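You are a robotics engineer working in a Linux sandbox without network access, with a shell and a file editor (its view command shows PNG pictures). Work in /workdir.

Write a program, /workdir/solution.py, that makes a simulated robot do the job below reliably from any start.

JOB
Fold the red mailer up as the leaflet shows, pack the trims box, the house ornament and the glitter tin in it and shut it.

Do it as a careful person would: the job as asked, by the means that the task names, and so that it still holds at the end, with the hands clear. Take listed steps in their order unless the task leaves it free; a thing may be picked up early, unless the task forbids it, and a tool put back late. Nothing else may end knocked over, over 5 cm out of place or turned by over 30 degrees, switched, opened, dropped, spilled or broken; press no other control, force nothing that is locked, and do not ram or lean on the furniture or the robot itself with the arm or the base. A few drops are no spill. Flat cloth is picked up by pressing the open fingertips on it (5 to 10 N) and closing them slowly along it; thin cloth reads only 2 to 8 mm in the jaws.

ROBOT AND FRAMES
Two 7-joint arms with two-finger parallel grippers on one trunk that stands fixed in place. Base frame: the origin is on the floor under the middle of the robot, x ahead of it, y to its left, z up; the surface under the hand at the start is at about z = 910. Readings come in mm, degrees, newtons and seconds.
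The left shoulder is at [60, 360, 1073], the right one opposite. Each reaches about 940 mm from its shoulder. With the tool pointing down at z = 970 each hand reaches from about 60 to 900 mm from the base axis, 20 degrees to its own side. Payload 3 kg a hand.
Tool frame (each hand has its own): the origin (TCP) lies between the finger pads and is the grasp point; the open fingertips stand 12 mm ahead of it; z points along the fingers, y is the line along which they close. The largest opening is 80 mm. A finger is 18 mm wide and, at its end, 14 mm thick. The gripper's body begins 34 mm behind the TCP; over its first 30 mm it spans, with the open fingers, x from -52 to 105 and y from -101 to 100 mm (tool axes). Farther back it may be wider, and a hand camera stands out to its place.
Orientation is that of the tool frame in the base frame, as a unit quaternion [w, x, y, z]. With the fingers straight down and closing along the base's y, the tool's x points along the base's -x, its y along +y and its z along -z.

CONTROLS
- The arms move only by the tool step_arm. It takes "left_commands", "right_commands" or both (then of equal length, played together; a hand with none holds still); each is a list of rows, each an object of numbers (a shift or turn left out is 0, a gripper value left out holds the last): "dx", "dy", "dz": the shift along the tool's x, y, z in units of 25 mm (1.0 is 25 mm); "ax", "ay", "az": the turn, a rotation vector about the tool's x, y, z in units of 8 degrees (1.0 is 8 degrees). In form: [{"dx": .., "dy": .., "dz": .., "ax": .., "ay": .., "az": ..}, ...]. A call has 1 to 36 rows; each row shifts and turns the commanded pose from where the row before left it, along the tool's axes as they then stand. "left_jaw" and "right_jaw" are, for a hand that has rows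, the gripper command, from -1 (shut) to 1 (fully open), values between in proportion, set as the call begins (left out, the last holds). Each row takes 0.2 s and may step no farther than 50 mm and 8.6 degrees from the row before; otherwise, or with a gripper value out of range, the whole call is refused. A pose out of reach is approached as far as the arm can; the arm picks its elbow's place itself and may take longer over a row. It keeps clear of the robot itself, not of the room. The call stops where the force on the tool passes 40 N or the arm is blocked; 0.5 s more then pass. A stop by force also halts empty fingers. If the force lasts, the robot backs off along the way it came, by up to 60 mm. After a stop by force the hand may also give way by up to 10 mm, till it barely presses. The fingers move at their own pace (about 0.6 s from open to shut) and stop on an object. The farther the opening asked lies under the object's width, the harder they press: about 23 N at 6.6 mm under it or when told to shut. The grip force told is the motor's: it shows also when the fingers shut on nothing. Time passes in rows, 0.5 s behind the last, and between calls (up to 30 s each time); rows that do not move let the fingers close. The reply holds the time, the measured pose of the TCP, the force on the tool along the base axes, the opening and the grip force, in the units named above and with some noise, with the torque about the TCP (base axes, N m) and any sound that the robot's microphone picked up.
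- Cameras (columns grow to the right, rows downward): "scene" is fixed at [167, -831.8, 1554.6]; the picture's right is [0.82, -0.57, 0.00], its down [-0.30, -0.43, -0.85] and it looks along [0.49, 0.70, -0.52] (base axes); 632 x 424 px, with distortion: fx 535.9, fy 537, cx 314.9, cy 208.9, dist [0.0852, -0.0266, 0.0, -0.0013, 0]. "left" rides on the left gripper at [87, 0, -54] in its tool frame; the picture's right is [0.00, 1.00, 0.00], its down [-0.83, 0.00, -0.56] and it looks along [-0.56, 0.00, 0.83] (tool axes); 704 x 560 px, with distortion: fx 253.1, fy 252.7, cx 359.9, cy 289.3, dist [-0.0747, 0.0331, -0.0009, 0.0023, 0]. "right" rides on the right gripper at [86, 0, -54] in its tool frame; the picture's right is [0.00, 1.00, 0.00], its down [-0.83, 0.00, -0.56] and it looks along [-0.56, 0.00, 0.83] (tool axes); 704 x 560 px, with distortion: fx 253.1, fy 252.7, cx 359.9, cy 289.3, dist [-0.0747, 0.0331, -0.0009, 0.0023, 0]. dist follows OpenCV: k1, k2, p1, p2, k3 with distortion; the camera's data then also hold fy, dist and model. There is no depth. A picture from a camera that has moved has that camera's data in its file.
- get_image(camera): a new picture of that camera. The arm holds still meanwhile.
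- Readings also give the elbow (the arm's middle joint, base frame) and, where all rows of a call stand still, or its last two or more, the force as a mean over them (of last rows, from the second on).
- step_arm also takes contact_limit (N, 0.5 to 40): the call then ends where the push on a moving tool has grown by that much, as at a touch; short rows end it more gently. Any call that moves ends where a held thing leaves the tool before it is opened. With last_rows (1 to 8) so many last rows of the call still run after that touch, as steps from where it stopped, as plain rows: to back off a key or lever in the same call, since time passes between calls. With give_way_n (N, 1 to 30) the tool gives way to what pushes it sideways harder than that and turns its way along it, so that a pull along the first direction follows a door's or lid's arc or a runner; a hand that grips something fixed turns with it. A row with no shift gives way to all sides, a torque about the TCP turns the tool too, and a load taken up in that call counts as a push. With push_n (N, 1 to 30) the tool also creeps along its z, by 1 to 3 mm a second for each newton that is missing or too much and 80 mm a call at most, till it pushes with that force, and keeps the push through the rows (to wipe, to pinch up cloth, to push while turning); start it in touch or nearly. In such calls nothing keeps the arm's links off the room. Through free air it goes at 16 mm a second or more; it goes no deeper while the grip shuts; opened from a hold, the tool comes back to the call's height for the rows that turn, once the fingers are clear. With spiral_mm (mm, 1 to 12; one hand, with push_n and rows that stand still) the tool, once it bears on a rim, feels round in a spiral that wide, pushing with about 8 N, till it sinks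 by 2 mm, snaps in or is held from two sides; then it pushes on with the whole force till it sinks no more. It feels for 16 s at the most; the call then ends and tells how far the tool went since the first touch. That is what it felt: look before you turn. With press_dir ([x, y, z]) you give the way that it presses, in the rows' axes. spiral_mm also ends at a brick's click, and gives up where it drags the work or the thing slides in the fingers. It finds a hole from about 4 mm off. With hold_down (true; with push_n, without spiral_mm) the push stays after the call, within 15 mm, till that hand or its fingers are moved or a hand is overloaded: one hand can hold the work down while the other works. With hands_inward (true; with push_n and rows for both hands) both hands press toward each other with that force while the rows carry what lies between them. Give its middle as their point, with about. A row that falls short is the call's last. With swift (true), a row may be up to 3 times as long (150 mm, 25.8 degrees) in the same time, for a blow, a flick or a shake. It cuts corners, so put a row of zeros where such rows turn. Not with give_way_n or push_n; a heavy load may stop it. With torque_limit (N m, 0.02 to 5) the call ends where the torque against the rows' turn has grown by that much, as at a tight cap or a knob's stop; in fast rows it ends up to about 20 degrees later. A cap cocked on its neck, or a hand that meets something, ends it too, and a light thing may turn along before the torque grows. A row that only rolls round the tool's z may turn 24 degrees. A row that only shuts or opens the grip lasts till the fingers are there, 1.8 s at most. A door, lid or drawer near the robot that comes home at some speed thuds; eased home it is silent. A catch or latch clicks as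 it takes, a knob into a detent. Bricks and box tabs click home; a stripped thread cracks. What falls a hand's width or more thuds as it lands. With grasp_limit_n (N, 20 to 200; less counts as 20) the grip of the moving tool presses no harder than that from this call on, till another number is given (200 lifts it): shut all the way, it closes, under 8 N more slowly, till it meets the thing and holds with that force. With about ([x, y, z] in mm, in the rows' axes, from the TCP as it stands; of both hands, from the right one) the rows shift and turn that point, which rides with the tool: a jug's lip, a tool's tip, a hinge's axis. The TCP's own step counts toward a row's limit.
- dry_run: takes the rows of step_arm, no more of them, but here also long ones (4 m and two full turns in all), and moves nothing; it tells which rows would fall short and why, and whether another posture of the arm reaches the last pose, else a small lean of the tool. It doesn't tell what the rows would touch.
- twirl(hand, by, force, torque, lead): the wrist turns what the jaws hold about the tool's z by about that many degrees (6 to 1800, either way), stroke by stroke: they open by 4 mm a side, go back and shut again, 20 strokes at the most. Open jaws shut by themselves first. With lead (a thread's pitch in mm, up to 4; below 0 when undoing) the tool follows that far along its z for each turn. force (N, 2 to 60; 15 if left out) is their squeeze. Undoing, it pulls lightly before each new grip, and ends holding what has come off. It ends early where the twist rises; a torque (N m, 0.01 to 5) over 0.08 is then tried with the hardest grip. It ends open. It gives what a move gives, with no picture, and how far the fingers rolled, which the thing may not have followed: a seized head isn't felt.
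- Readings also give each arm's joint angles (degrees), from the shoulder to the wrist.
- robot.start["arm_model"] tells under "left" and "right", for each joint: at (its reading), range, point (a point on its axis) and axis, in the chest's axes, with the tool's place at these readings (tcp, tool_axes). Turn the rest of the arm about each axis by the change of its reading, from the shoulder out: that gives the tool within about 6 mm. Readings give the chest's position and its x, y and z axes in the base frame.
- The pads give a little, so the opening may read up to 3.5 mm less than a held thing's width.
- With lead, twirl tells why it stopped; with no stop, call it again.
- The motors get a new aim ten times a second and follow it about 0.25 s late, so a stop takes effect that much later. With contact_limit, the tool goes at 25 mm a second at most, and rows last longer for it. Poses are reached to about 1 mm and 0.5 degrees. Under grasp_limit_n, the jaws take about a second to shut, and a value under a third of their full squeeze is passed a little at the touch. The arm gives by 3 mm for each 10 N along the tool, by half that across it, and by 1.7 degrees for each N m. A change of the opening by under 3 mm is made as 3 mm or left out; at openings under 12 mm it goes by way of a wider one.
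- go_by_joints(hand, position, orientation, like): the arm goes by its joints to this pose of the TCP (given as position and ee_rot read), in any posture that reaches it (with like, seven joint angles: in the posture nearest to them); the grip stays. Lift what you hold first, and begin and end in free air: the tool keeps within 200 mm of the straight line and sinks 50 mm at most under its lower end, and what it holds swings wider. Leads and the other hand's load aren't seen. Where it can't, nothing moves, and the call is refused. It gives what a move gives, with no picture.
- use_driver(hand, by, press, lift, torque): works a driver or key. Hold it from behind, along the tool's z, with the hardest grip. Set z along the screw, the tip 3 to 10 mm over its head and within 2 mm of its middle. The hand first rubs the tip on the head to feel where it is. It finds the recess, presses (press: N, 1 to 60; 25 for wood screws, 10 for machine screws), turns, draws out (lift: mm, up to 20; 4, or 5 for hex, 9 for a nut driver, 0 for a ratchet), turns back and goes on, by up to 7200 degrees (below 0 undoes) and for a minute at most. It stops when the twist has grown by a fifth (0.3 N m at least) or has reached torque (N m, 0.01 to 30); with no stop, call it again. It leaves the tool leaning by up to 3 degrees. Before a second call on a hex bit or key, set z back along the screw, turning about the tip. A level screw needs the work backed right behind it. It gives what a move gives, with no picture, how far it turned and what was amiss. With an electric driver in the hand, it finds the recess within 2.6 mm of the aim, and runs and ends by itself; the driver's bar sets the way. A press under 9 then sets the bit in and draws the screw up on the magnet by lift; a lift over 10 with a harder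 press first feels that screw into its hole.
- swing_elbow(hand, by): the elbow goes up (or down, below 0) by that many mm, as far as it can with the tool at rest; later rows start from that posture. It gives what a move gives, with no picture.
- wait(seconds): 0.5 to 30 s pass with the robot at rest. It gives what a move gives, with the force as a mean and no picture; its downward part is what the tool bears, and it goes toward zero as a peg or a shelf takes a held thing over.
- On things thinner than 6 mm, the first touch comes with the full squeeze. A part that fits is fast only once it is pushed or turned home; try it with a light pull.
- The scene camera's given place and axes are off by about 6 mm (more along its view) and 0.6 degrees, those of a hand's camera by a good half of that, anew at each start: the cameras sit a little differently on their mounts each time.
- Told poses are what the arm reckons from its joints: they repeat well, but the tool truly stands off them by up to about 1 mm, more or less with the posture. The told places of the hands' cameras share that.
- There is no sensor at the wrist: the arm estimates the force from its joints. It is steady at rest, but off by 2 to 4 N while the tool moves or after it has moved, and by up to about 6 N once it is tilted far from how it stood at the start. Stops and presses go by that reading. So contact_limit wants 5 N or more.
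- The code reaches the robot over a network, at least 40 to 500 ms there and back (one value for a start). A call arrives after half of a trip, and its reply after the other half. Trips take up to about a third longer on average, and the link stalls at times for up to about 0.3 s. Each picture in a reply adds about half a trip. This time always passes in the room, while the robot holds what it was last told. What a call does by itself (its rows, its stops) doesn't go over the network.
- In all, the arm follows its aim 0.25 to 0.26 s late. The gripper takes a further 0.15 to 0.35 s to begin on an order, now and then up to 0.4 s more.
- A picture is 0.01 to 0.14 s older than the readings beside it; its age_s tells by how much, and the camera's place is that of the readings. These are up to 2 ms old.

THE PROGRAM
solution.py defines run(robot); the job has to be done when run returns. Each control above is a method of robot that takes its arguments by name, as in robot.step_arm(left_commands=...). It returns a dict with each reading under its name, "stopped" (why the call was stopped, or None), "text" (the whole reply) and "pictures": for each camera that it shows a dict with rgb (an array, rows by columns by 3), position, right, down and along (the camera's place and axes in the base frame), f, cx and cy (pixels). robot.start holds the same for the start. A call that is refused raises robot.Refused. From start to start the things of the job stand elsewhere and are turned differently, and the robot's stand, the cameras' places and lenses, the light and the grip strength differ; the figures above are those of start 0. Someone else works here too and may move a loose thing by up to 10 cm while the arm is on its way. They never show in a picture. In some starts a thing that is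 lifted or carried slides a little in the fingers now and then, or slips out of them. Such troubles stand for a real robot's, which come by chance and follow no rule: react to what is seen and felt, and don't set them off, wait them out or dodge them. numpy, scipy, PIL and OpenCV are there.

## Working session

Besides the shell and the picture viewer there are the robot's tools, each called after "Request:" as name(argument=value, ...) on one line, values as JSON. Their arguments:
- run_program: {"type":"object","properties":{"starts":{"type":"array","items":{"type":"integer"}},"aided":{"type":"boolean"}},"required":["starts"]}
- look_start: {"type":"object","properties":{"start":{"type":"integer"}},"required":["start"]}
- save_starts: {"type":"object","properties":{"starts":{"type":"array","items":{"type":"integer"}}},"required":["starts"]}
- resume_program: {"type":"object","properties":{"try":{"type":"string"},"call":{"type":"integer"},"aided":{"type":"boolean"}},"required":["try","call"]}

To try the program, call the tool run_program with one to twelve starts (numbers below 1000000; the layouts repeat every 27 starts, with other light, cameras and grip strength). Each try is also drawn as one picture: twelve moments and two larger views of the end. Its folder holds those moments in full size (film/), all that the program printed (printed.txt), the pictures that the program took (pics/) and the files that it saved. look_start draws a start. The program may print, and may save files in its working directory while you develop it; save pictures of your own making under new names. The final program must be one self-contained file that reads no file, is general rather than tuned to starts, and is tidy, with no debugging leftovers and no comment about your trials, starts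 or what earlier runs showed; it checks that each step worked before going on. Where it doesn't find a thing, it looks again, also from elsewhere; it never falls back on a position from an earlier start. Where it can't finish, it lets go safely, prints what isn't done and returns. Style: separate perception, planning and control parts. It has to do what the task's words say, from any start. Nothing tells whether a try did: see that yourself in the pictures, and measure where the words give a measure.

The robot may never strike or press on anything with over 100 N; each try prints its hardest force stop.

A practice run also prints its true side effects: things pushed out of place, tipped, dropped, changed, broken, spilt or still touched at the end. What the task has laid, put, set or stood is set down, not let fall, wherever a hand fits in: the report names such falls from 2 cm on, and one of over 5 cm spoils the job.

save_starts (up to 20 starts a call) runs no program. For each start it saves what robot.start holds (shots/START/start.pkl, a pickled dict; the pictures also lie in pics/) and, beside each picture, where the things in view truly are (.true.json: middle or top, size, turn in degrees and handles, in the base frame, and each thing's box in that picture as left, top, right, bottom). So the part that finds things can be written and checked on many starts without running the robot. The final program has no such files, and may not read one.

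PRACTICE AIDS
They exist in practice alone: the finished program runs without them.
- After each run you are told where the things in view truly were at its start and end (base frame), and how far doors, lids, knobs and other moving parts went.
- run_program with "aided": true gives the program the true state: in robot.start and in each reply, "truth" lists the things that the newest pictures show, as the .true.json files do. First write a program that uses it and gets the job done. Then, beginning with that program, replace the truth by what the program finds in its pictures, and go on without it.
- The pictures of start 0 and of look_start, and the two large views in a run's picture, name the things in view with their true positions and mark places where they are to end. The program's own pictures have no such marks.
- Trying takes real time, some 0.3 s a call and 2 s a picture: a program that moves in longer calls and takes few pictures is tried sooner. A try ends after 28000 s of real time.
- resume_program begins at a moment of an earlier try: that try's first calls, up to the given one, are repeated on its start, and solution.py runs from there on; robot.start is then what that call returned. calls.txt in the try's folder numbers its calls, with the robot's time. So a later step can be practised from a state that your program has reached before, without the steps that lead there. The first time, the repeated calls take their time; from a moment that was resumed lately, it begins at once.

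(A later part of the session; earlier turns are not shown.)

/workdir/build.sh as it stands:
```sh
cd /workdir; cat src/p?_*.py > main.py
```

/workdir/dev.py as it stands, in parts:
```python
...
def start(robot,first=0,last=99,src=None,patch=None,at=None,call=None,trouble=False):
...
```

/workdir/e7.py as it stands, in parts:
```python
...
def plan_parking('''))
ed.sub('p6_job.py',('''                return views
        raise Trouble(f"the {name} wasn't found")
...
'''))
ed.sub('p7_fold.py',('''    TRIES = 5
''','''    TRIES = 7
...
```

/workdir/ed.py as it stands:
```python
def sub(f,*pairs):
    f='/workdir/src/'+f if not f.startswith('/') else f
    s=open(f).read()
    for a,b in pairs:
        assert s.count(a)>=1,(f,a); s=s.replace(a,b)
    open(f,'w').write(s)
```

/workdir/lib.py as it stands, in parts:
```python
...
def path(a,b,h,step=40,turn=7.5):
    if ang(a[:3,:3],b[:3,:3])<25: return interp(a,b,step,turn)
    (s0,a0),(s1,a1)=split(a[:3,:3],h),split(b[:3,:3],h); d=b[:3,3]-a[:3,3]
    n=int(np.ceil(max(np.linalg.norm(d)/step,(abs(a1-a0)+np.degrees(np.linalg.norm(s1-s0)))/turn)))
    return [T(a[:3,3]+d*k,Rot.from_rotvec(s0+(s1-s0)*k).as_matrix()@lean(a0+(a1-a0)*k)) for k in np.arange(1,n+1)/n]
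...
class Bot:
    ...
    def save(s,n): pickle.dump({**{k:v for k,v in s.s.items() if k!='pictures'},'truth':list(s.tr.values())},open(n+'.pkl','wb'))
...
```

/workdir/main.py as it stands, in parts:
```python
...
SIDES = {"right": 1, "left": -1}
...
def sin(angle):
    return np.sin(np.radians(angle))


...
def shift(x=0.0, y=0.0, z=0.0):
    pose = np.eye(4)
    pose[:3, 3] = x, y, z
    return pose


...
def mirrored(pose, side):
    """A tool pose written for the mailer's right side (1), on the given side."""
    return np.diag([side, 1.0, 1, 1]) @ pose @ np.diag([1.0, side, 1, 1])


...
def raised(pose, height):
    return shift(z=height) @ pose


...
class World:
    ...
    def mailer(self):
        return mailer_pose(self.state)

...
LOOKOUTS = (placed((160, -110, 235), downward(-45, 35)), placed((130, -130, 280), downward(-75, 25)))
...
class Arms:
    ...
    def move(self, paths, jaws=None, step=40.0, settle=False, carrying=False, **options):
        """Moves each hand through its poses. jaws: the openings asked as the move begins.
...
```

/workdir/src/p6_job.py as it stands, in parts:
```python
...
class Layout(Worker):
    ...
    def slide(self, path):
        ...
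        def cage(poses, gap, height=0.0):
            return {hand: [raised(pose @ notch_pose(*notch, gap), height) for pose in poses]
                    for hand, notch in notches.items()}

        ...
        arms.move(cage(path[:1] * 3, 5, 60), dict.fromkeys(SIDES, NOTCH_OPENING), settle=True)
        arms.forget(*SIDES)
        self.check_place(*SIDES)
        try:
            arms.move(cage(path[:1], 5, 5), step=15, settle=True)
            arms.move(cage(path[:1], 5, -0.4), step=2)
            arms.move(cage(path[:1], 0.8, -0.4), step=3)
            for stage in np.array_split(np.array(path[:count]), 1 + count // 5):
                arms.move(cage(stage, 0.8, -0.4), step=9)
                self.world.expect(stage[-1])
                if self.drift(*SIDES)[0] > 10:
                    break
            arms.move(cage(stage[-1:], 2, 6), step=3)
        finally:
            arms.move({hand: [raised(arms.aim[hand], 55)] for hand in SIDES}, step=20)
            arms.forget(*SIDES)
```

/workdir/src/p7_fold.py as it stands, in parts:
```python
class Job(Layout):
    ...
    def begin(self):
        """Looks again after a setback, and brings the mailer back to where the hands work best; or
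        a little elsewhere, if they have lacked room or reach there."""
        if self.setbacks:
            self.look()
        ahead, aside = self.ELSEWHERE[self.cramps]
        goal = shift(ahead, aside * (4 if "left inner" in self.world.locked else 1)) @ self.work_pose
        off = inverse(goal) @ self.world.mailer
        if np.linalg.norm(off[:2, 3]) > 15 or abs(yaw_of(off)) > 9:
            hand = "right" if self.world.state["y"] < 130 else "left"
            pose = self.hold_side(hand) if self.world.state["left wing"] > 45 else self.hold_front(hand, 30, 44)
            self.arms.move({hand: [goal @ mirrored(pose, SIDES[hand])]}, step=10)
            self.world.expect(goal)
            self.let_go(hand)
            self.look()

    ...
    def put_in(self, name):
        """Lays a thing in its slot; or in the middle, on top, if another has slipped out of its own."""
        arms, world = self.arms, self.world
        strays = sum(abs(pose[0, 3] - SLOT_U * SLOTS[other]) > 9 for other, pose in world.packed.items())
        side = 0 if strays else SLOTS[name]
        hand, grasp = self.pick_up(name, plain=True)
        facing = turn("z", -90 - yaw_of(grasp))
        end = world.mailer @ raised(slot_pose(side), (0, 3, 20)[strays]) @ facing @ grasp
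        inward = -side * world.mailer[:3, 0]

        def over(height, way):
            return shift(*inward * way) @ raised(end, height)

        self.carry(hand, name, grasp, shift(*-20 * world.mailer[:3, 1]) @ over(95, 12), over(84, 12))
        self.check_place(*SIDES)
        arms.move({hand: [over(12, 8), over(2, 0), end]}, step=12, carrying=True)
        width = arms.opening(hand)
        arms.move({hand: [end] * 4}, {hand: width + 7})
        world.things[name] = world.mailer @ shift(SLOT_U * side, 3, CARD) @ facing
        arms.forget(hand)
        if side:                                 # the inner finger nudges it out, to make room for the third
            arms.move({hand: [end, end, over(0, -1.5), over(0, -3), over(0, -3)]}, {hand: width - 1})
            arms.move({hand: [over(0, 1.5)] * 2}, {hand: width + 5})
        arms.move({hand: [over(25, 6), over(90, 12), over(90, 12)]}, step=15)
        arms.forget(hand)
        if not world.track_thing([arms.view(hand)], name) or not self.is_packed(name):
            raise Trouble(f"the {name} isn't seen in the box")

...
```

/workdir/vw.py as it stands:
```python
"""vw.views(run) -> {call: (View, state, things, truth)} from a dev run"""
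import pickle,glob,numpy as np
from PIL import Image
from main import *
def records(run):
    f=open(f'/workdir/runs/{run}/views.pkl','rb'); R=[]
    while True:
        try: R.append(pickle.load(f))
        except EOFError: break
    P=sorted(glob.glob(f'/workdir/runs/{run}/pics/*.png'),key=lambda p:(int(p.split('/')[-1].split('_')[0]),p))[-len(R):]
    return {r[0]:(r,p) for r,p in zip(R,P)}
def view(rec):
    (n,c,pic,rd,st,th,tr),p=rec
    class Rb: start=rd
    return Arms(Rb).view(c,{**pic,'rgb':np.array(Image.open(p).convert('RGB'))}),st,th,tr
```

```bash
cd /workdir && cat > solution.py <<'E'
import sys; sys.path.insert(0,'/workdir')
import dev
def run(robot): dev.start(robot, first=8, src='153_start122', call=572, trouble=True)
E
awk '/== 1 /,/== 2 /' runs/153_start123/log.txt | grep -v "travel" | sed -E 's/ \| .*//' | cut -c1-190 | head -60
```

```text
== 1 lay the blank out call 19 t=25
  .#26 t=44 lay_out>slide:2094 r p[733 -51 985] F[-1  0  0] w30.4 g0 l p[545 267 984] F[0 0 1] w30.1 g0 
 #28 check slide 0.90 [-0.1 -0.8  0.2] true [ 1.3 -0.1  0.1]
  .#29 t=47 lay_out>slide:2098 r p[732 -50 929] F[0 0 0] w30.4 g0 l p[545 267 930] F[0 0 2] w30.1 g0 
  .#30 t=48 lay_out>slide:2099 r p[732 -50 924] F[0 0 2] w30.2 g0 l p[545 267 924] F[-1 -1  6] w30.1 g0 
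  .#31 t=49 lay_out>slide:2100 r p[731 -46 925] F[ 1 -4  2] w30.2 g0 l p[546 263 924] F[-4  4  4] w30.5 g1 
  .#33 MOVED red mailer [729 100 912  65] -> [709  91 912  52   0] since 31
  .#33 t=52 lay_out>slide:2102 r p[680 -51 925] F[ 0 -4  3] w30.6 g0 l p[564 288 924] F[-2  1  3] w30.2 g0 
 #35 check lay_out 0.88 [ 1.1 -2.9 -0.4] true [ 2.3 -1.5 -1. ]
  .#37 MOVED red mailer [709  91 912  52] -> [682  81 912  37   0] since 35
  .#37 t=55 lay_out>slide:2102 r p[617 -48 925] F[ 1 -4  2] w30.8 g1 l p[592 309 924] F[-1  2  4] w30.4 g1 
 #39 check lay_out 0.89 [-0.1 -3.5 -0.5] true [ 1.5 -2.8 -1.1]
  .#41 MOVED red mailer [682  81 912  37] -> [662  76 912  23   0] since 39
  .#41 t=59 lay_out>slide:2102 r p[566 -33 924] F[-2 -5  3] w30.8 g1 l p[634 318 924] F[1 4 2] w30.4 g1 
 #43 check lay_out 0.88 [-0.8 -3.2 -0.5] true [ 0.3 -2.1 -0.2]
  .#45 t=62 lay_out>slide:2102 r p[537 -13 924] F[-3 -6  4] w30.9 g1 l p[675 317 924] F[0 5 1] w30.5 g1 
 #47 check lay_out 0.85 [-0.6 -2.8 -0.4] true [ 0.2 -1.9 -0.3]
  .#49 t=65 lay_out>slide:2102 r p[511  14 924] F[-2 -3  3] w30.4 g0 l p[714 307 924] F[0 4 4] w30.6 g1 lfe=-2 low=-2
 #51 check lay_out 0.82 [-1.6 -3.3 -0.4] true [-0.5 -3.  -0.3]
  .#53 t=68 lay_out>slide:2102 r p[492  45 924] F[0 0 0] w30.2 g0 l p[750 289 924] F[-3  2  6] w30.7 g1 low=-2
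 #55 check lay_out 0.73 [  5.3 -10.4   3.9] true [  7.8 -10.5   3.6]
  .#56 t=71 lay_out>slide:2106 r p[490  44 930] F[ 0  0 -1] w30.4 g0 l p[752 288 929] F[0 0 0] w30.1 g0 low=-2
  .#57 t=72 lay_out>slide:2108 r p[490  44 984] F[0 0 1] w30.4 g0 l p[752 289 983] F[1 0 0] w30.1 g0 low=-2
  .#66 t=94 pick_up>come_over:1922 r p[ 748 -130 1019] F[0 0 1] w70.4 g0 
 #67 glitter tin True [ 771 -133    6] err (array([-0.1,  0.6,  0. , 29.9]), 0) [ 159.6 -180.5    9. ]
  .#69 t=98 pick_up>grip:1960 r p[ 761 -132  957] F[0 0 1] w70.4 g0 
 #70 glitter tin True [ 769 -133    6] err (array([-1.9,  0.6,  0. , 29.9]), 0) [ 159.6 -180.5    9. ]
  .#71 t=100 pick_up>grip:1962 r p[ 766 -133  926] F[0 0 1] w70.4 g0 
  .#72 t=102 pick_up>grip:1963 r p[ 767 -133  926] F[0 0 1] w50.2 g23  HELD[-1.9 -0.7  8.1] tilt 0
  .#73 MOVED glitter tin [ 771 -134  919  156] -> [ 765 -133  949  156    0] since 72
  .#73 t=104 pick_up>grip:1964 r p[ 760 -132  957] F[0 0 0] w50.2 g23  HELD[-2.3 -0.7  8.9] tilt 0
  .#77 MOVED glitter tin [ 765 -133  949  156] -> [ 754 -186  949 -120    0] since 73
  .#77 t=111 park>carry:2027 r p[ 753 -190  957] F[ 0 -1  0] w50.2 g23  HELD[-1.8 -0.1  8.7] tilt 0
  .#78 MOVED glitter tin [ 754 -186  949 -120] -> [ 756 -180  920 -120    0] since 77
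  .#78 t=113 lay_out>park:2042 r p[ 754 -184  927] F[ 0 -2  1] w50.2 g23  HELD[-1.8 -0.6  7.9] tilt 0
  .#79 t=114 lay_out>park:2043 r p[ 754 -184  927] F[ 0 -2  1] w70.2 g0 
  .#81 t=116 park>come_over:1922 r p[ 750 -201 1018] F[0 0 0] w70.2 g0 
 #82 glitter tin True [ 754 -179   91] err (array([-1.7,  0.5,  0. , 30.5]), 0) [ 151.7 -228.2    9. ]
  .#89 t=127 lay_out>slide:2094 r p[496  20 984] F[0 0 2] w30.2 g0 l p[768 263 984] F[0 0 0] w30.1 g0 low=-2
 #91 check slide 0.80 [-0.4 -0.8  0.2] true [ 0.6 -0.5 -0.3]
  .#92 t=129 lay_out>slide:2098 r p[496  20 929] F[0 0 1] w30.2 g0 l p[768 264 930] F[0 0 2] w30.1 g0 low=-2
  .#93 t=130 lay_out>slide:2099 r p[497  21 924] F[0 0 1] w30.2 g0 l p[767 262 924] F[1 0 3] w30.2 g0 lfe=-1 low=-2
  .#94 t=131 lay_out>slide:2100 r p[501  23 924] F[-2 -2  0] w30.6 g0 l p[764 261 925] F[2 3 3] w30.4 g1 lfe=-1 low=-2
  .#96 t=134 lay_out>slide:2102 r p[483  58 925] F[-1  1  0] w30.2 g0 l p[786 236 924] F[-2  2  2] w30.0 g0 low=-2
 #98 check lay_out 0.45 [ 6.  -7.2  4.7] true [  8.3 -12.7   6.3]
  .#100 t=138 lay_out>slide:2102 r p[474  95 924] F[ 0 -2  1] w30.2 g0 l p[808 208 924] F[-1  0  1] w30.1 g0 low=-2
 #102 check lay_out 0.00 [0. 0. 0.] true [ 14.7 -23.1  15.9]
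  .#103 t=140 lay_out>slide:2106 r p[473  95 931] F[0 0 1] w30.2 g0 l p[810 208 930] F[1 0 1] w30.1 g0 low=-2
  .#104 t=141 lay_out>slide:2108 r p[473  94 986] F[0 0 1] w30.2 g0 l p[809 209 985] F[0 0 0] w30.1 g0 low=-2
  .#111 t=150 lay_out>slide:2094 r p[745 -46 985] F[-1 -2  0] w30.2 g0 l p[496 145 984] F[1 0 1] w30.1 g0 low=-2
 #113 check slide 0.87 [-0.6 -1.  -0.1] true [ 0.3 -0.3 -0.3]
  .#114 t=152 lay_out>slide:2098 r p[746 -45 929] F[-2  0  0] w30.2 g0 l p[494 146 930] F[-1  0  0] w30.1 g0 low=-2
  .#115 t=154 lay_out>slide:2099 r p[746 -45 925] F[-2  0  3] w30.2 g0 l p[496 146 923] F[0 0 1] w30.1 g0 low=-2
  .#116 t=155 lay_out>slide:2100 r p[744 -41 925] F[-1 -2  3] w30.0 g0 l p[498 141 923] F[-2  1  0] w30.2 g1 low=-1
  .#118 MOVED red mailer [635  59 912 -16] -> [621  65 912 -27   0] since 116
  .#118 t=157 lay_out>slide:2102 r p[708 -52 924] F[ 2 -2  4] w30.2 g0 l p[505 176 923] F[0 0 1] w30.1 g0 low=-2
 #120 check lay_out 0.83 [-1.2 -2.9  0.5] true [-0.9 -2.1  0.6]
  .#122 MOVED red mailer [621  65 912 -27] -> [614  77 912 -41   1] since 120
  .#122 t=161 lay_out>slide:2102 r p[670 -57 924] F[ 3 -2  4] w30.5 g0 l p[530 215 923] F[-9 -3  4] w28.6 g0 low=-2
 #124 check lay_out 0.77 [-4.1 -5.1  1.4] true [-2.9 -4.   1.5]
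```

Request:
resume_program(try="153_start122", call=572, aided=true)

```text
start 122: the program ran to its end; ended at 1681 s after 608 calls; force stops 0; side effects: none; picture: runs/154_start122/film.png
truly, at the start (base frame, mm): red mailer middle [617.0, 52.0, 911.0], turned -106.0 degrees; trims box middle [737.0, -217.0, 919.0], turned -51.0 degrees; red mailer inside top [621.0, 51.0, 913.0], turned -106.0 degrees; house ornament middle [526.0, -265.0, 919.0], turned 9.0 degrees; glitter tin middle [631.0, -259.0, 919.0], turned 67.0 degrees; snowy tree middle [565.0, -357.0, 957.0], turned -90.0 degrees; red door gable middle [502.0, -450.0, 975.0], turned -135.0 degrees; window wall middle [472.0, -420.0, 949.0], turned -135.0 degrees; blue window gable middle [531.0, -479.0, 975.0], turned -135.0 degrees; window wall middle [442.0, -390.0, 949.0], turned -135.0 degrees; snowy tree middle [618.0, -410.0, 957.0], turned -90.0 degrees; wall holder middle [487.0, -435.0, 919.0], turned -135.0 degrees; red mailer left outer wall middle [654.0, 180.0, 911.0], turned to -0.0 degrees (shut 90.0, open 0.0); red mailer left front ear middle [567.0, 191.0, 911.0], turned to -0.0 degrees (shut 90.0, open 0.0); red mailer right inner wall middle [560.0, -146.0, 911.0], turned to 0.0 degrees (shut 90.0, open 0.0); red mailer left wall top middle [664.0, 216.0, 911.0], turned to 0.0 degrees (shut 90.0, open 0.0)
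truly, at the end (base frame, mm): red mailer right wall top middle [559.0, -11.0, 980.0], turned to 86.3 degrees (shut 90.0, open 0.0); red mailer left wall top middle [559.0, 180.0, 979.0], turned to 90.5 degrees (shut 90.0, open 0.0); red mailer right front ear middle [529.0, -11.0, 944.0], turned to 89.5 degrees (shut 90.0, open 0.0); red mailer left front ear middle [528.0, 180.0, 944.0], turned to 89.5 degrees (shut 90.0, open 0.0); red mailer right lid wing middle [561.0, -2.0, 952.0], turned to 90.2 degrees (shut 90.0, open 0.0); red mailer left lid wing middle [560.0, 171.0, 952.0], turned to 90.9 degrees (shut 90.0, open 0.0); red mailer right outer wall middle [559.0, -14.0, 946.0], turned to 89.6 degrees (shut 90.0, open 0.0); red mailer left outer wall middle [559.0, 183.0, 946.0], turned to 89.6 degrees (shut 90.0, open 0.0); red mailer right inner wall middle [559.0, -7.0, 947.0], turned to 93.1 degrees (shut 90.0, open 0.0); red mailer left inner wall middle [559.0, 176.0, 946.0], turned to 88.9 degrees (shut 90.0, open 0.0); red mailer lid middle [559.0, 85.0, 978.0], turned to 91.0 degrees (shut 90.0, open 0.0); red mailer front wall middle [504.0, 85.0, 945.0], turned to 89.3 degrees (shut 90.0, open 0.0); red mailer tuck flap middle [507.0, 85.0, 945.0], turned to 88.6 degrees (shut 90.0, open 0.0); dishwasher tablet middle [620.0, 360.0, 917.0], turned -66.0 degrees; dishwasher tablet middle [635.0, 420.0, 917.0], turned -78.0 degrees; dishwasher program dial middle [453.0, 315.0, 797.0], turned to 0.0 degrees (shut 0.0, open 240.0)
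truly, parts that move: red mailer left outer wall turns from 90 (shut) to 0 (open) degrees: -0 at the start, -0 to 90.4 on the way, 89.6 at the end; red mailer left front ear turns from 90 (shut) to 0 (open) degrees: -0 at the start, -27.9 to 124.9 on the way, 89.5 at the end; red mailer right inner wall turns from 90 (shut) to 0 (open) degrees: 0 at the start, 0 to 122.4 on the way, 93.1 at the end; red mailer left wall top turns from 90 (shut) to 0 (open) degrees: 0 at the start, 0 to 99.1 on the way, 90.5 at the end; red mailer right back ear turns from 90 (shut) to 0 (open) degrees: 0 at the start, -24.2 to 133.4 on the way, 89.5 at the end; red mailer right wall top turns from 90 (shut) to 0 (open) degrees: 0 at the start, -0.5 to 89 on the way, 86.3 at the end; red mailer right outer wall turns from 90 (shut) to 0 (open) degrees: -0 at the start, -1.9 to 90.4 on the way, 89.6 at the end; red mailer left inner wall turns from 90 (shut) to 0 (open) degrees: 0 at the start, 0 to 104.8 on the way, 88.9 at the end
Trying to pack the trims box: resumed.
Trying to pack the trims box: there is no room to lay the trims box flat.
Trying to pack the trims box: there is no room to lay the trims box flat.
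Trying to pack the house ornament: a move of the left hand is out of reach.
Trying to pack the house ornament: a move of the left hand is out of reach.
```

```bash
cd /workdir && awk '/== 9 /,/== 10 /' runs/154_start122/log.txt | grep -v "travel\|retire" | sed -E 's/ \| .*//' | cut -c1-250 | head -24; echo; awk '/== 1 /,/== 2 /' runs/153_start123/log.txt | grep -v "travel" | sed -E 's/ \| .*//' | cut -c1-190 | sed -n '61,84p'
```

```text
== 9 pack the house ornament call 847 t=1181
  .#849 t=1185 hold_front>approach:1709 l p[ 497  406 1094] F[2 0 1] w35.6 g0 rwt=87 tf=15
  .#851 t=1187 hold_front>approach:1711 l p[ 526  196 1026] F[1 1 0] w35.6 g0 tf=15 rwt=87 riw=92
 #852 check hold_front 0.54 [ 1.8 -2.3  1.5] true [-0.1 -0.1  0.4]
  .#854 t=1189 begin>hold_front:1762 l p[526 195 955] F[2 1 0] w35.6 g0 riw=92 rwt=87
  .#855 t=1191 hold_front>shut_on_card:1754 l p[526 195 955] F[2 2 2] w2.6 g44 riw=92 rwt=87
  #856 DRY begin>_in_reach:1665 left hand would fall short: row 9 (row 9: the arm would meet the other arm; short by 9.0 mm and 0.0 degrees; another posture of the arm reaches the last pose)
== TROUBLE #856 a move of the left hand is out of reach
  .#857 t=1192 go_back:1644 l p[526 195 955] F[2 1 0] w2.6 g44 riw=92 rwt=87
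  .#858 t=1193 go_back:1644 l p[526 195 955] F[1 1 1] w2.6 g44 riw=92 rwt=87
  .#859 t=1195 go_back:1647 l p[526 195 955] F[2 1 0] w35.6 g0 riw=92 rwt=87
  .#861 t=1197 go_back:1644 l p[ 526  196 1027] F[1 0 0] w35.6 g0 tf=15 rwt=87
  .#863 t=1201 go_back:1644 l p[ 498  406 1095] F[ 1 -1 -1] w35.6 g0 rwt=87
 #873 pack>look 0.90 [580 165 -90] err [ 0.3 -0.1 -0.3] t=15-1 rt=87+2 ri=92-2
 #886 house ornament True [ 527 -265    9] err (array([ 0.8, -0.2,  0. ,  0.5]), 0) [430.2 -52.2   9. ]
 #892 begin>look 0.91 [580 165 -90] err [ 0.2  0.3 -0.3] t=15-1 rt=87+2 ri=92-2
  .#894 t=1251 hold_front>approach:1709 l p[ 497  406 1094] F[3 0 1] w35.6 g0 rwt=87 tf=15
  .#896 t=1253 hold_front>approach:1711 l p[ 525  195 1024] F[2 1 1] w35.6 g0 tf=15 rwt=87
 #897 check hold_front 0.58 [ 1.9 -2.4  1.6] true [-0.2 -0.3  0.3]
  .#899 t=1255 begin>hold_front:1762 l p[526 196 955] F[1 1 2] w35.6 g0 riw=92 rwt=87
  .#900 t=1257 hold_front>shut_on_card:1754 l p[526 196 955] F[1 1 1] w2.6 g44 riw=92 rwt=87
  #901 DRY begin>_in_reach:1665 left hand would fall short: row 9 (row 9: the arm would meet the other arm; short by 9.0 mm and 0.0 degrees; another posture of the arm reaches the last pose)
== TROUBLE #901 a move of the left hand is out of reach
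  .#902 t=1258 go_back:1644 l p[526 196 955] F[1 1 1] w2.6 g44 riw=92 rwt=87

  .#126 t=163 lay_out>slide:2102 r p[661 -59 925] F[-2 -2  3] w31.1 g2 l p[529 218 924] F[-11  -2   6] w27.6 g0 low=-2
  #126 lay_out>slide:2102 stopped in row 5 (left hand): the force on the tool passed its limit at 51 N (the readings are from after the 
  .#127 t=164 lay_out>slide:2108 r p[661 -58 979] F[-1  0  1] w30.2 g0 l p[532 220 978] F[1 0 1] w22.1 g0 low=-1
== TROUBLE #127 stopped in row 5 (left hand): the force on the tool passed its limit at 51 N (the readings are from after the stop)
 #140 trims box True [ 854 -227  -95] err (array([ 1. , -0.8,  0. ,  0.5]), 0) [381.4 -67.1   9. ]
 #152 house ornament True [ 662 -225   85] err (array([ 0.4, -0.5,  0. ,  0.1]), 0) [ 239.2 -194.6    9. ]
 #164 glitter tin True [ 757 -180   31] err (array([  1. ,  -0.3,   0. , -29.2]), 0) [278.8 -98.6   9. ]
  .#171 t=236 lay_out>slide:2094 r p[658 -66 984] F[ 0 -1  2] w30.2 g0 l p[526 219 984] F[1 1 0] w30.1 g0 low=-1
 #173 check slide 0.90 [-0.5 -0.4 -0.1] true [0.3 0.2 0.3]
  .#174 t=238 lay_out>slide:2098 r p[660 -66 930] F[-2  0  0] w30.2 g0 l p[525 218 929] F[ 1 -1  1] w30.1 g0 low=-1
  .#175 t=239 lay_out>slide:2099 r p[660 -66 924] F[-1  0  2] w30.4 g1 l p[525 219 923] F[ 1 -1  2] w30.1 g0 low=-1
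  .#176 t=240 lay_out>slide:2100 r p[659 -61 924] F[ 0 -3  3] w30.0 g0 l p[525 213 924] F[-1  2  0] w30.4 g1 
  .#178 MOVED red mailer [609  79 912 -43] -> [601  92 912 -54   0] since 176
  .#178 t=243 lay_out>slide:2102 r p[622 -54 924] F[ 0 -3  5] w30.4 g0 l p[546 242 924] F[-1  0  2] w30.2 g0 
 #180 check lay_out 0.89 [-0.7 -0.2  1. ] true [0.4 1.  1. ]
  .#182 MOVED red mailer [601  92 912 -54] -> [608 107 912 -65   0] since 180
  .#182 t=246 lay_out>slide:2102 r p[600 -40 924] F[ 0 -1  3] w30.2 g1 l p[586 266 924] F[-1  0  1] w30.2 g0 
 #184 check lay_out 0.85 [-2.2 -0.4  1.2] true [-1.4  0.4  1.6]
  .#186 MOVED red mailer [608 107 912 -65] -> [618 123 911 -77   0] since 184
  .#186 t=249 lay_out>slide:2102 r p[582 -18 924] F[ 0 -3  5] w30.2 g0 l p[630 283 924] F[-2  0  3] w30.2 g0 
 #188 check lay_out 0.85 [-3.1  0.2  0.8] true [-2.3 -0.1  1.3]
  .#190 MOVED red mailer [618 123 911 -77] -> [645 140 911 -89   0] since 188
  .#190 t=252 lay_out>slide:2102 r p[583   9 925] F[-2 -2  5] w30.6 g1 l p[690 294 924] F[-1  2  1] w30.2 g0 
 #192 check lay_out 0.79 [-4.5 -0.6  1.1] true [-3.4  0.   1. ]
```

```bash
cd /workdir && awk '/== 9 /,/== 10 /' runs/153_start123/log.txt | grep "check\|TROUBLE\|look \|MOVED\|INBOX" | sed -E 's/ \| .*//' | cut -c1-150 | head -44
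```

```text
  .#681 MOVED house ornament [ 671 -222  919  107] -> [ 677 -220  950  107    1] since 680
  .#685 MOVED house ornament [ 677 -220  950  107] -> [ 631 -156  950  111    1] since 681
  .#686 MOVED house ornament [ 631 -156  950  111] -> [ 625 -158  919  111    0] since 685
  .#701 MOVED house ornament [ 625 -157  919  111] -> [ 622 -158  950  111    0] since 700
  .#704 MOVED red mailer [624 134 911 -83] -> [637 130 911 -76   0] since 701
  .#704 MOVED house ornament [ 622 -158  950  111] -> [ 633   97 1019   98   20] since 701
 #706 check put_in 0.80 [13.4 -2.7  6.9] true [13.7 -3.4  6.6]
== TROUBLE #706 the mailer has moved
  .#708 MOVED house ornament [ 633   97 1019   98] -> [ 596 -136 1037  111    1] since 706
  .#710 MOVED house ornament [ 596 -136 1037  111] -> [ 624 -158  952  111    1] since 708
  .#711 MOVED house ornament [ 624 -158  952  111] -> [ 626 -157  920  111    1] since 710
 #725 pack>look 0.85 [637 130 -76] err [-0.5  0.   0.4] rt=86+3 ri=92-3
 #744 begin>look 0.87 [637 129 -76] err [-0.1 -0.5  0.4] rt=86+3 ri=92-3
 #749 check hold_front 0.53 [ 2.3  2.8 -1.1] true [1.1 0.5 0.6]
  .#754 MOVED red mailer [637 129 912 -76] -> [621 139 912 -90   0] since 752
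  .#754 MOVED trims box [627 183 922 -77] -> [624 195 922 -91   0] since 752
 #762 begin>look 0.83 [622 139 -89] err [-0.5 -0.3 -0. ] rt=86+3 ri=92-3
  .#774 MOVED house ornament [ 626 -155  919  110] -> [ 623 -156  952  110    1] since 773
  .#777 MOVED red mailer [622 139 911 -89] -> [633 134 911 -83   0] since 774
  .#777 MOVED house ornament [ 623 -156  952  110] -> [ 627  103 1018   90   20] since 774
 #779 check put_in 0.69 [11.2 -3.4  6.1] true [11.5 -4.7  6. ]
== TROUBLE #779 the mailer has moved
  .#781 MOVED house ornament [ 626  103 1018   90] -> [ 558 -115 1059  110    1] since 779
  .#783 MOVED house ornament [ 558 -115 1059  110] -> [ 624 -156  952  110    1] since 781
  .#784 MOVED house ornament [ 624 -156  952  110] -> [ 626 -155  920  110    1] since 783
 #798 pack>look 0.85 [632 134 -83] err [-0.6  0.1  0.1] rt=86+3 ri=92-3
 #817 begin>look 0.89 [633 134 -83] err [-0.4  0.1  0.2] rt=86+3 ri=92-3
  .#829 MOVED house ornament [ 626 -155  919  110] -> [ 623 -155  951  110    0] since 828
  .#832 MOVED red mailer [633 134 911 -83] -> [645 130 911 -76   0] since 829
  .#832 MOVED house ornament [ 623 -155  951  110] -> [ 641   98 1017   97   20] since 829
 #834 check put_in 0.83 [12.1 -2.6  6.3] true [12.4 -4.1  6.8]
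== TROUBLE #834 the mailer has moved
  .#836 MOVED house ornament [ 641   98 1017   97] -> [ 596 -132 1030  110    0] since 834
  .#838 MOVED house ornament [ 596 -132 1030  110] -> [ 625 -155  951  110    0] since 836
  .#839 MOVED house ornament [ 625 -155  951  110] -> [ 627 -154  919  110    0] since 838
 #853 pack>look 0.86 [645 130 -77] err [-0.3  0.3 -0.5] rt=86+3 ri=92-3
 #872 begin>look 0.88 [645 130 -76] err [-0.1  0.2 -0.5] rt=86+3 ri=92-3
 #877 check hold_front 0.47 [ 3.1 -1.8  2. ] true [ 0.1  0.8 -0.5]
  .#882 MOVED red mailer [645 130 912 -76] -> [622 140 912 -90   0] since 880
  .#882 MOVED trims box [636 185 922 -78] -> [626 196 922 -91   0] since 880
 #890 begin>look 0.85 [622 140 -90] err [-0.1 -0.6 -0. ] rt=86+3 ri=92-3
  .#902 MOVED house ornament [ 627 -154  919  110] -> [ 625 -155  951  110    0] since 901
  .#905 MOVED house ornament [ 625 -155  951  110] -> [ 627  104 1017   90   20] since 902
 #907 check put_in 0.54 [ 3.2 -1.   0.7] true [ 2.1 -0.4  1. ]
```

```bash
cd /workdir && grep -E "^ *\.?#(70[0-4]|77[4-7]|90[2-5]) " runs/153_start123/log.txt | cut -c1-260; grep -E "^(70[2-4])\b" runs/153_start123/calls.txt | cut -c1-300; grep -n "def hand_parts" -A22 src/p1_model.py; grep -n "^LOBBY\|^LOOKOUTS\|^def slot_pose\|^SLOT" -A2 src/p4_poses.py src/p1_model.py
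```

```text
  .#700 t=1026 pick_up>grip:1963 r p[ 627 -156  927] F[-2  1  1] w49.5 g24 riw=92 rwt=86 HELD[ 3.3 -0.5  7.5] tilt 0 | [ 26  17  -6 121   4  35  -4]
  .#701 MOVED house ornament [ 625 -157  919  111] -> [ 622 -158  950  111    0] since 700
  .#701 t=1028 pick_up>grip:1964 r p[ 625 -157  958] F[ 0 -1  1] w49.5 g23 rwt=86 riw=92 HELD[ 3.9 -0.3  8.1] tilt 0 | [ 26  14  -6 121   3  39  -3]
  .#704 MOVED red mailer [624 134 911 -83] -> [637 130 911 -76   0] since 701
  .#704 MOVED house ornament [ 622 -158  950  111] -> [ 633   97 1019   98   20] since 701
  .#704 t=1034 put_in>carry:2027 r p[ 634  100 1027] F[-1  1  0] w49.5 g23 l=7 rwt=86 riw=92 tf=3 HELD[2.7 0.1 7.9] tilt 20 | [ 41  42   4  62 -23  82  40]
  .#774 MOVED house ornament [ 626 -155  919  110] -> [ 623 -156  952  110    1] since 773
  .#774 t=1139 pick_up>grip:1964 r p[ 625 -155  959] F[0 0 2] w49.5 g23 rwt=86 riw=92 HELD[ 3.3 -0.3  6.5] tilt 1 | [ 29  14  -9 120   4  39  -3]
  .#777 MOVED red mailer [622 139 911 -89] -> [633 134 911 -83   0] since 774
  .#777 MOVED house ornament [ 623 -156  952  110] -> [ 627  103 1018   90   20] since 774
  .#777 t=1146 put_in>carry:2027 r p[ 628  105 1024] F[0 0 1] w49.5 g23 l=7 rwt=86 riw=92 tf=3 HELD[2.4 0.1 6.6] tilt 20 | [ 44  45   0  58 -20  86  45]
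  .#902 MOVED house ornament [ 627 -154  919  110] -> [ 625 -155  951  110    0] since 901
  .#902 t=1343 pick_up>grip:1964 r p[ 626 -153  959] F[-1  0 -1] w49.5 g23 rwt=86 riw=92 HELD[ 3.  -1.1  7.9] tilt 0 | [ 23  14  -3 120   1  39   0]
  .#905 MOVED house ornament [ 625 -155  951  110] -> [ 627  104 1017   90   20] since 902
  .#905 mailer tilt 3
  .#905 t=1350 put_in>carry:2027 r p[ 629  107 1025] F[-1  1  1] w49.5 g23 l=7 rwt=86 riw=92 tf=2 HELD[2.7 0.2 7.9] tilt 20 | [ 40  46   8  56 -25  88  48]
702 1028.5 s dry_run
703 1028.6 s dry_run
704 1034.5 s step_arm
200:def hand_parts(opening):
201-    """The gripper as convex parts, each given by its corners in the tool frame."""
202-    parts = [
203-        corners((-19, 19), (-101, 101), (-34,)) + corners((-26, 26), (-98, 98), (-100,)),
204-        corners((-34, 34), (-90, 90), (-105, -150)),
205-        corners((-52, -26), (-17, 17), (-45, -82)),
206-        [(x, y, z) for x, z in ((78, -61), (96, -48), (110, -69), (91, -83)) for y in (-14, 14)],
207-        [(x, y, z) for x, z in ((26, -90), (26, -102), (82, -66), (86, -78)) for y in (-6, 6)],
208-        [(45 * cos(a), 45 * sin(a), z) for a in range(0, 360, 45) for z in (-105, -WRIST - 50)],
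209-    ]
210-    for s in (1, -1):
211-        pad, back = s * opening / 2, s * (opening / 2 + FINGER)
212-        waist = corners((-HALF_FINGER, HALF_FINGER), (pad, back), (-8,))
213-        parts.append(waist + corners((-HALF_FINGER, HALF_FINGER), (pad, back), (TIP,)))
214-        parts.append(waist + corners((-10.5, 10.5), (pad + 2 * s, back + 12 * s), (-34,)))
215-    return [np.array(part, float) for part in parts]
216-
217-
218-def wire_points(part, count):
219-    """Points on the lines between all the corners of a convex part."""
220-    first, second = np.triu_indices(len(part), 1)
221-    share = np.linspace(0, 1, count)[:, None, None]
222-    return (part[first] * share + part[second] * (1 - share)).reshape(-1, 3)
src/p4_poses.py:7:LOOKOUTS = (placed((160, -110, 235), downward(-45, 35)), placed((130, -130, 280), downward(-75, 25)))
src/p4_poses.py:8:LOBBY = (240, -85, 185)                          # a place where the hand can turn freely
src/p4_poses.py-9-FRONT_PAD = (-HALF_FINGER, 0, TIP)               # the fingertips' edge on the side without camera
src/p4_poses.py-10-REAR_PAD = (HALF_FINGER, 0, TIP)                 # and the one on the camera's side
--
src/p4_poses.py:182:SLOTS = {"trims box": -1, "house ornament": 1, "glitter tin": 0}
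src/p4_poses.py:183:SLOT_U = 55.5
src/p4_poses.py-184-
src/p4_poses.py-185-
--
src/p4_poses.py:191:def slot_pose(side):
src/p4_poses.py-192-    """Where a thing is let go. The hand is wider than the box, so it leans in for the outer two,
src/p4_poses.py-193-    which come to stand on their inner edges."""
```

```bash
cd /workdir && sed -n 180,200p src/p4_poses.py; python3 - <<'E'
import vw, numpy as np
from main import *
from PIL import Image
R=vw.records('153_start123')
ks=[k for k in R if 704<k<707]; print([(k,R[k][0][1]) for k in ks])
ims=[np.array(Image.open(R[k][1]).convert('RGB').resize((528,420))) for k in ks]
Image.fromarray(np.hstack(ims)).save('/tmp/a.png')
rd=R[ks[0]][0][3]; print({k:v for k,v in rd.items() if k.startswith('right')})
E
grep -h "put_in>carry" runs/15[13]_start*/log.txt | grep -v stopped | sed -E 's/.*p(\[[^]]*\]).*g[0-9]+ (.*)HELD.*tilt ([0-9]+) \| (.*)/\1 \3 \4 \2/' | awk '$4==20||$5==20' | sort -k2 | head -50 | cut -c1-100
```

```text
SLOTS = {"trims box": -1, "house ornament": 1, "glitter tin": 0}
SLOT_U = 55.5


def thing_drag(u):
    """One open finger on a packed thing. The hand leans in, and stays in front of the folded wings."""
    return placed((u, -12, CARD + THING_HEIGHT), downward(-90, 18, 30), (HALF_FINGER, OPEN / 2 + FINGER, TIP))


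def slot_pose(side):
    """Where a thing is let go. The hand is wider than the box, so it leans in for the outer two,
    which come to stand on their inner edges."""
    if not side:
        return shift(0, -2, 21.3)
    return turn("y", -20 * side, (29 * side, 0, CARD)) @ shift(54 * side, 3, CARD + 3.5)
[(705, 'right'), (706, 'left')]
{'right_position': [634.4, 99.8, 1026.7], 'right_ee_rot': [0.071, -0.074, 0.981, -0.164], 'right_force': [-0.9, 1.2, -0.4], 'right_wrist_torque': [-0.16, -0.22, 0.14], 'right_gripper_width': 49.5, 'right_finger_force': 23.0, 'right_joint angles': [41.1, 42.5, 4.4, 62.5, -22.9, 82.1, 40.4], 'right_elbow': [261.9, -175.1, 1251.0], "right joints allow a turn about the tool's z of": [80.0, -260.0]}
[ 501  117 1026] 20 [-96 -16 139 114  35  40  16] tf=15 rwt=87 
[ 513   75 1023] 20 [ 21  10  22 120  14  34  26]  
[ 522  159 1022] 20 [ 47  20   1 106  13  36  39]  
[ 523   56 1022] 20 [  5  31  52  94 -41  83  67] rwt=87 riw=92 tf=14 
[ 526   11 1025] 20 [  5  19  44 106 -34  72  54]  
[ 529   93 1024] 20 [ 82  32 -41  88   1  74  42]  
[ 535  153 1034] 20 [ 17  22  32 104  -5  37  49]  
[ 536  -66 1033] 20 [ 16   8  23 114 -25  67  48]  
[ 542   72 1030] 20 [  5  14  37 116   4  34  37]  
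[ 546   81 1035] 20 [ 22  14  20 113  12  38  27] l=6 
[ 546  118 1034] 20 [ 27  37  32  75 -35  87  61]  
[ 547  214 1036] 20 [31 31 21 89  0 44 41]  
[ 550 -148  959] 20 [ 28   8   1 126 -26  52  31]  
[ 551  161 1026] 20 [ 36  45  28  61 -36  92  61]  
[ 556   24 1027] 20 [ 21  23  26  96 -29  75  56]  
[ 556  105 1025] 20 [ 22  37  36  78 -39  86  62]  
[ 557  114 1024] 20 [  7  23  38 107  -6  36  46]  
[ 557  170 1026] 20 [26 26 22 98  0 39 46]  
[ 558  105 1024] 20 [ 18  40  44  77 -43  88  63]  
[ 558  162 1025] 20 [19 27 30 99 -6 39 48]  
[ 561  111 1023] 20 [ 20  41  42  75 -43  89  62]  
[ 561  130 1025] 20 [ 12  24  35 104  -6  37  45]  
[ 562   49 1026] 20 [ 23  27  26  90 -31  78  56]  
[ 562  161 1024] 20 [ 40  46  21  58 -32  91  56]  
[ 563  165 1023] 20 [ 43  47  16  55 -29  92  56]  
[ 563  171 1023] 20 [18 29 31 96 -9 39 50]  
[ 563  230 1025] 20 [ 14  43  46  82 -29  47  64]  
[ 564   97 1024] 20 [ 48  32   0  79 -19  79  51]  
[ 565   92 1024] 20 [ 17  19  26 109   4  36  39]  
[ 566   67 1024] 20 [ 31  29  18  86 -28  78  54]  
[ 566   83 1025] 20 [ 22  17  19 110  11  38  26] l=6 
[ 566  173 1026] 20 [20 29 29 95 -7 40 49]  
[ 567  216 1025] 20 [31 34 20 84  0 45 40]  
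[ 567  224 1024] 20 [ 24  37  31  84 -15  43  58]  
[ 567  227 1025] 20 [ 21  39  35  83 -18  45  57]  
[ 568  109 1023] 20 [ 38  36  15  75 -27  83  56]  
[ 568  166 1024] 20 [22 28 25 95  0 42 36]  
[ 569  164 1025] 20 [ 36  50  29  53 -38  95  58]  
[ 570  231 1023] 20 [ 55  35 -10  81  18  46  40]  
[ 571   17 1024] 20 [ 29  22  15  97 -27  71  48] l=5 riw=91 
[ 574  102 1026] 20 [ 38  33  12  79 -26  78  47]  
[ 574  164 1024] 20 [20 30 28 94 -2 42 38]  
[ 574  175 1026] 20 [24 29 24 93 -4 40 47]  
[ 577  -57 1029] 20 [ 39  13  -3 108 -23  64  39]  
[ 579  177 1025] 20 [ 19  32  31  92 -10  41  51]  
[ 580  154 1024] 20 [ 50  44   0  60 -19  85  45]  
[ 588 -160  959] 20 [  3  12  23 122 -33  51  25]  
[ 618  165 1025] 20 [31 34 13 84  8 47 29] l=8 tf=3 rwt=86 
[ 628  105 1024] 20 [ 44  45   0  58 -20  86  45] l=7 rwt=86 riw=92 tf=3 
[ 629  107 1025] 20 [ 40  46   8  56 -25  88  48] l=7 rwt=86 riw=92 tf=2 
```

View /tmp/a.png

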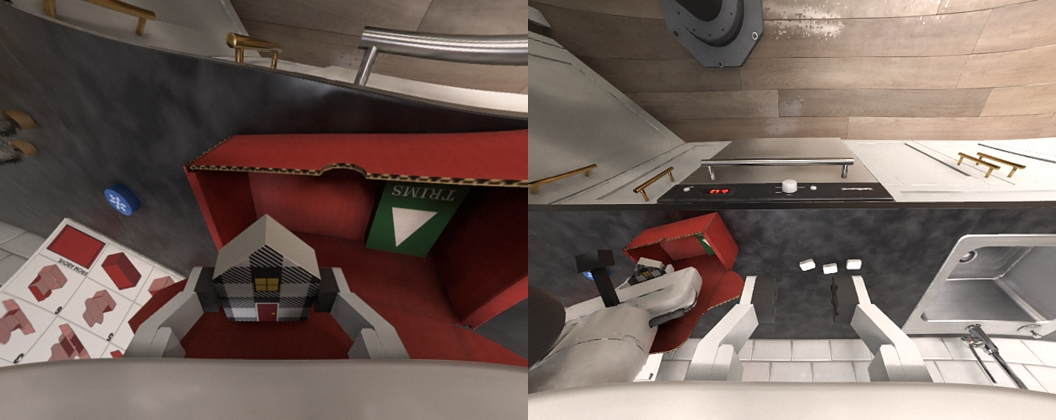

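```bash
cd /workdir && python3 - <<'E'
import ed
ed.sub('p7_fold.py',
('''        inward = -side * world.mailer[:3, 0]

        def over(height, way):
            return shift(*inward * way) @ raised(end, height)
''','''        lean = np.clip(world.state["back"] + world.state["lid"] + world.state["tuck"] / 5 - 90, 0, 6)

        def over(height, way):                   # the hand goes up and down along the lid, which may lean forward
            return shift(*world.mailer[:3, :3] @ (-side * way, -height * sin(lean), height)) @ end
'''),
('''            self.arms.move({hand: [goal @ mirrored(pose, SIDES[hand])]}, step=10)
''','''            self.arms.move({each: [goal @ mirrored(pose if each == hand else LOOKOUTS[0], side)]
                            for each, side in SIDES.items()}, step=10)
'''))
ed.sub('p6_job.py',('arms.move(cage(stage, 0.8, -0.4), step=9)','arms.move(cage(stage, 0.8, -0.4), step=9, contact_limit=22)'))
E
bash build.sh; grep "^== 9" runs/153_start123/log.txt;  grep "^== 9" runs/154_start122/log.txt; cat > solution.py <<'E'
import sys; sys.path.insert(0,'/workdir')
import dev
def run(robot):
    if robot.start['t']>1100 and abs(robot.start['t']-1181)<20: dev.start(robot, first=9, last=11, src='154_start122')
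    else: dev.start(robot, first=8, last=11, src='153_start123')
E
grep "^== 8" runs/153_start123/log.txt
```

```text
== 9 pack the house ornament call 659 t=963
== 9 pack the house ornament call 847 t=1181
== 8 pack the trims box call 599 t=876
```

Request:
resume_program(try="153_start123", call=599, aided=true)

```text
start 123: the program ran to its end; ended at 1092 s after 151 calls; force stops 1, the hardest at 51 N; side effects: none; picture: runs/155_start123/film.png
truly, at the start (base frame, mm): red mailer middle [728.0, 101.0, 911.0], turned 65.0 degrees; trims box middle [853.0, -226.0, 919.0], turned -95.0 degrees; red mailer inside top [724.0, 103.0, 913.0], turned 65.0 degrees; house ornament middle [662.0, -224.0, 919.0], turned 85.0 degrees; glitter tin middle [771.0, -134.0, 919.0], turned 156.0 degrees; window wall middle [542.0, -340.0, 949.0], turned -135.0 degrees; window wall middle [572.0, -370.0, 949.0], turned -135.0 degrees; red door gable middle [602.0, -400.0, 975.0], turned -135.0 degrees; snowy tree middle [665.0, -307.0, 957.0], turned -90.0 degrees; blue window gable middle [631.0, -429.0, 975.0], turned -135.0 degrees; wall holder middle [587.0, -385.0, 919.0], turned -135.0 degrees; snowy tree middle [718.0, -360.0, 957.0], turned -90.0 degrees; red mailer lid middle [570.0, 175.0, 911.0], turned to -0.0 degrees (shut 90.0, open 0.0); red mailer left inner wall middle [640.0, -86.0, 911.0], turned to 0.0 degrees (shut 90.0, open 0.0); red mailer tuck flap middle [495.0, 210.0, 911.0], turned to -0.0 degrees (shut 90.0, open 0.0); red mailer right lid wing middle [618.0, 276.0, 911.0], turned to 0.0 degrees (shut 90.0, open 0.0)
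truly, at the end (base frame, mm): red mailer middle [624.0, 131.0, 911.0], turned -81.0 degrees; trims box middle [619.0, 185.0, 922.0], turned -83.0 degrees; red mailer inside top [628.0, 132.0, 913.0], turned -81.0 degrees; house ornament middle [636.0, 79.0, 922.0], turned 98.0 degrees; glitter tin middle [622.0, 130.0, 922.0], turned -112.0 degrees; red mailer right lid wing middle [690.0, 28.0, 1031.0], turned to -0.9 degrees (shut 90.0, open 0.0); red mailer left lid wing middle [655.0, 250.0, 1031.0], turned to -0.2 degrees (shut 90.0, open 0.0); red mailer right wall top middle [638.0, 37.0, 980.0], turned to 86.7 degrees (shut 90.0, open 0.0); red mailer left wall top middle [609.0, 225.0, 980.0], turned to 89.3 degrees (shut 90.0, open 0.0); red mailer tuck flap middle [662.0, 137.0, 1114.0], turned to 3.3 degrees (shut 90.0, open 0.0); red mailer left front ear middle [579.0, 221.0, 944.0], turned to 89.5 degrees (shut 90.0, open 0.0); red mailer left outer wall middle [608.0, 229.0, 946.0], turned to 89.6 degrees (shut 90.0, open 0.0); red mailer right outer wall middle [639.0, 34.0, 946.0], turned to 89.6 degrees (shut 90.0, open 0.0); red mailer right inner wall middle [638.0, 41.0, 946.0], turned to 92.6 degrees (shut 90.0, open 0.0); red mailer left inner wall middle [609.0, 222.0, 946.0], turned to 90.1 degrees (shut 90.0, open 0.0); red mailer lid middle [672.0, 139.0, 1032.0], turned to 6.9 degrees (shut 90.0, open 0.0)
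truly, parts that move: red mailer lid turns from 90 (shut) to 0 (open) degrees: -0 at the start, -0.1 to 23.6 on the way, 6.9 at the end; red mailer left inner wall turns from 90 (shut) to 0 (open) degrees: 0 at the start, 0 to 109.8 on the way, 90.1 at the end; red mailer tuck flap turns from 90 (shut) to 0 (open) degrees: -0 at the start, -0.1 to 15 on the way, 3.3 at the end; red mailer right lid wing turns from 90 (shut) to 0 (open) degrees: 0 at the start, -1.2 to 1.2 on the way, -0.9 at the end; red mailer left wall top turns from 90 (shut) to 0 (open) degrees: 0 at the start, 0 to 99.1 on the way, 89.3 at the end; red mailer left outer wall turns from 90 (shut) to 0 (open) degrees: -0 at the start, -2.8 to 90.4 on the way, 89.6 at the end; red mailer left back ear turns from 90 (shut) to 0 (open) degrees: 0 at the start, -24.8 to 134.1 on the way, 89.5 at the end; red mailer right back ear turns from 90 (shut) to 0 (open) degrees: 0 at the start, -24.8 to 132.4 on the way, 89.5 at the end
```

```bash
cd /workdir && grep "check\|TROUBLE\|look \|MOVED red\|tilt [0-9]*$\|^==" runs/155_start123/log.txt | sed -E 's/ \| .*//' | cut -c1-150; echo; grep "look \|^==" runs/153_start123/log.txt | sed -n '3,22p' | cut -c1-120; grep -m3 " l=[0-9]" runs/153_start123/log.txt | cut -c1-200
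```

```text
== 8 pack the trims box call 599 t=876
 #645 check put_in 0.73 [0.8 1.3 0. ] true [ 0.4  0.8 -0.2]
 #659 pack>look 0.84 [621 133 -82] err [-0.6 -0.8  0.2] rt=86+3 ri=92-3
== 9 pack the house ornament call 659 t=960
 #706 check put_in 0.73 [0.9 0.7 0. ] true [ 0.6  0.8 -0.2]
 #720 pack>look 0.87 [623 131 -81] err [-0.9  0.1 -0. ] rt=86+3 ri=92-3
== 10 pack the glitter tin call 720 t=1047
 #737 check put_in 0.73 [0.5 0.4 0. ] true [ 0.9 -0.1  0. ]
 #750 pack>look 0.85 [623 131 -81] err [-0.7 -0.1 -0. ] rt=86+3 ri=92-3
== END call 750 t=1091

== TROUBLE #127 stopped in row 5 (left hand): the force on the tool passed its limit at 51 N (the readings are from afte
== 2 raise the front wall call 198 t=260
 #204 raise_front_wall>look 0.94 [644 140 -89] err [-1.   0.1  0.2]
 #239 lift_front_wall>look 0.91 [646 140 -88] err [-0.5  0.6  0.3] f=81-0
== 3 raise the back wall call 239 t=326
 #255 begin>look 0.88 [622 141 -90] err [-0.1 -0.1  0.4] f=80+0
 #321 crease_back_wall>look 0.90 [615 132 -83] err [-0.2 -0.1  0.4] f=80-0
== 4 fold the left ears in call 321 t=466
 #368 fold_ears>look 0.92 [614 131 -83] err [-0.9  0.4  0.4] f=80-0 lfe=67+1 lbe=68+1
== 5 fold the right ears in call 368 t=530
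 #414 fold_ears>look 0.91 [615 132 -82] err [-0.2 -0.4 -0.3] f=80-0 rfe=67+1 rbe=67+1 lfe=67+1 lbe=68+1
== 6 roll the right wall in call 414 t=589
 #514 roll_side>look 0.88 [617 132 -82] err [-0.7 -0.2 -0.2] l=8-5 t=4-3 rt=87+2 ri=91-2 lfe=67+2 lbe=67+1
== 7 roll the left wall in call 514 t=741
 #599 roll_side>look 0.84 [622 132 -82] err [-0.4 -0.8  0.2] t=3-3 rt=86+3 ri=92-3
== 8 pack the trims box call 599 t=876
 #659 pack>look 0.87 [623 133 -83] err [-0.7 -0.6  0.4] rt=86+3 ri=92-3
== 9 pack the house ornament call 659 t=963
== TROUBLE #706 the mailer has moved
 #725 pack>look 0.85 [637 130 -76] err [-0.5  0.   0.4] rt=86+3 ri=92-3
  .#274 t=376 lift_by_wing>shut_on_card:1752 l p[ 751  254 1057] F[0 0 2] w2.8 g23 llw=10 fw=105 rfe=-8 l=4 bw=2 lfe=-8 | [-36  40  38  91  60  73 108]
  .#275 t=378 lift_by_wing>let_go:1773 r p[557 111 943] F[-2 -1  4] w50.5 g0 llw=10 fw=104 rfe=-8 l=4 bw=2 lfe=-8 | [ 22  28  25 105 -40  41 -18]
  .#277 t=379 lift_by_wing>let_go:1774 r p[ 533  110 1008] F[1 0 0] w50.5 g0 llw=9 fw=82 l=4 rfe=-6 bw=2 lfe=-8 | [ 21  20  29 107 -34  46 -21]
```

```bash
cd /workdir && cat > solution.py <<'E'
import sys; sys.path.insert(0,'/workdir')
import dev
def run(robot): dev.start(robot, first=9, last=10, src='154_start122')
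E
head -3 runs/154_start122/calls.txt; tail -2 runs/154_start122/calls.txt
```

```text
1 0.5 s dry_run
2 4.5 s step_arm
3 4.5 s get_image
1179 1680.7 s get_image
1180 1680.8 s get_image
```

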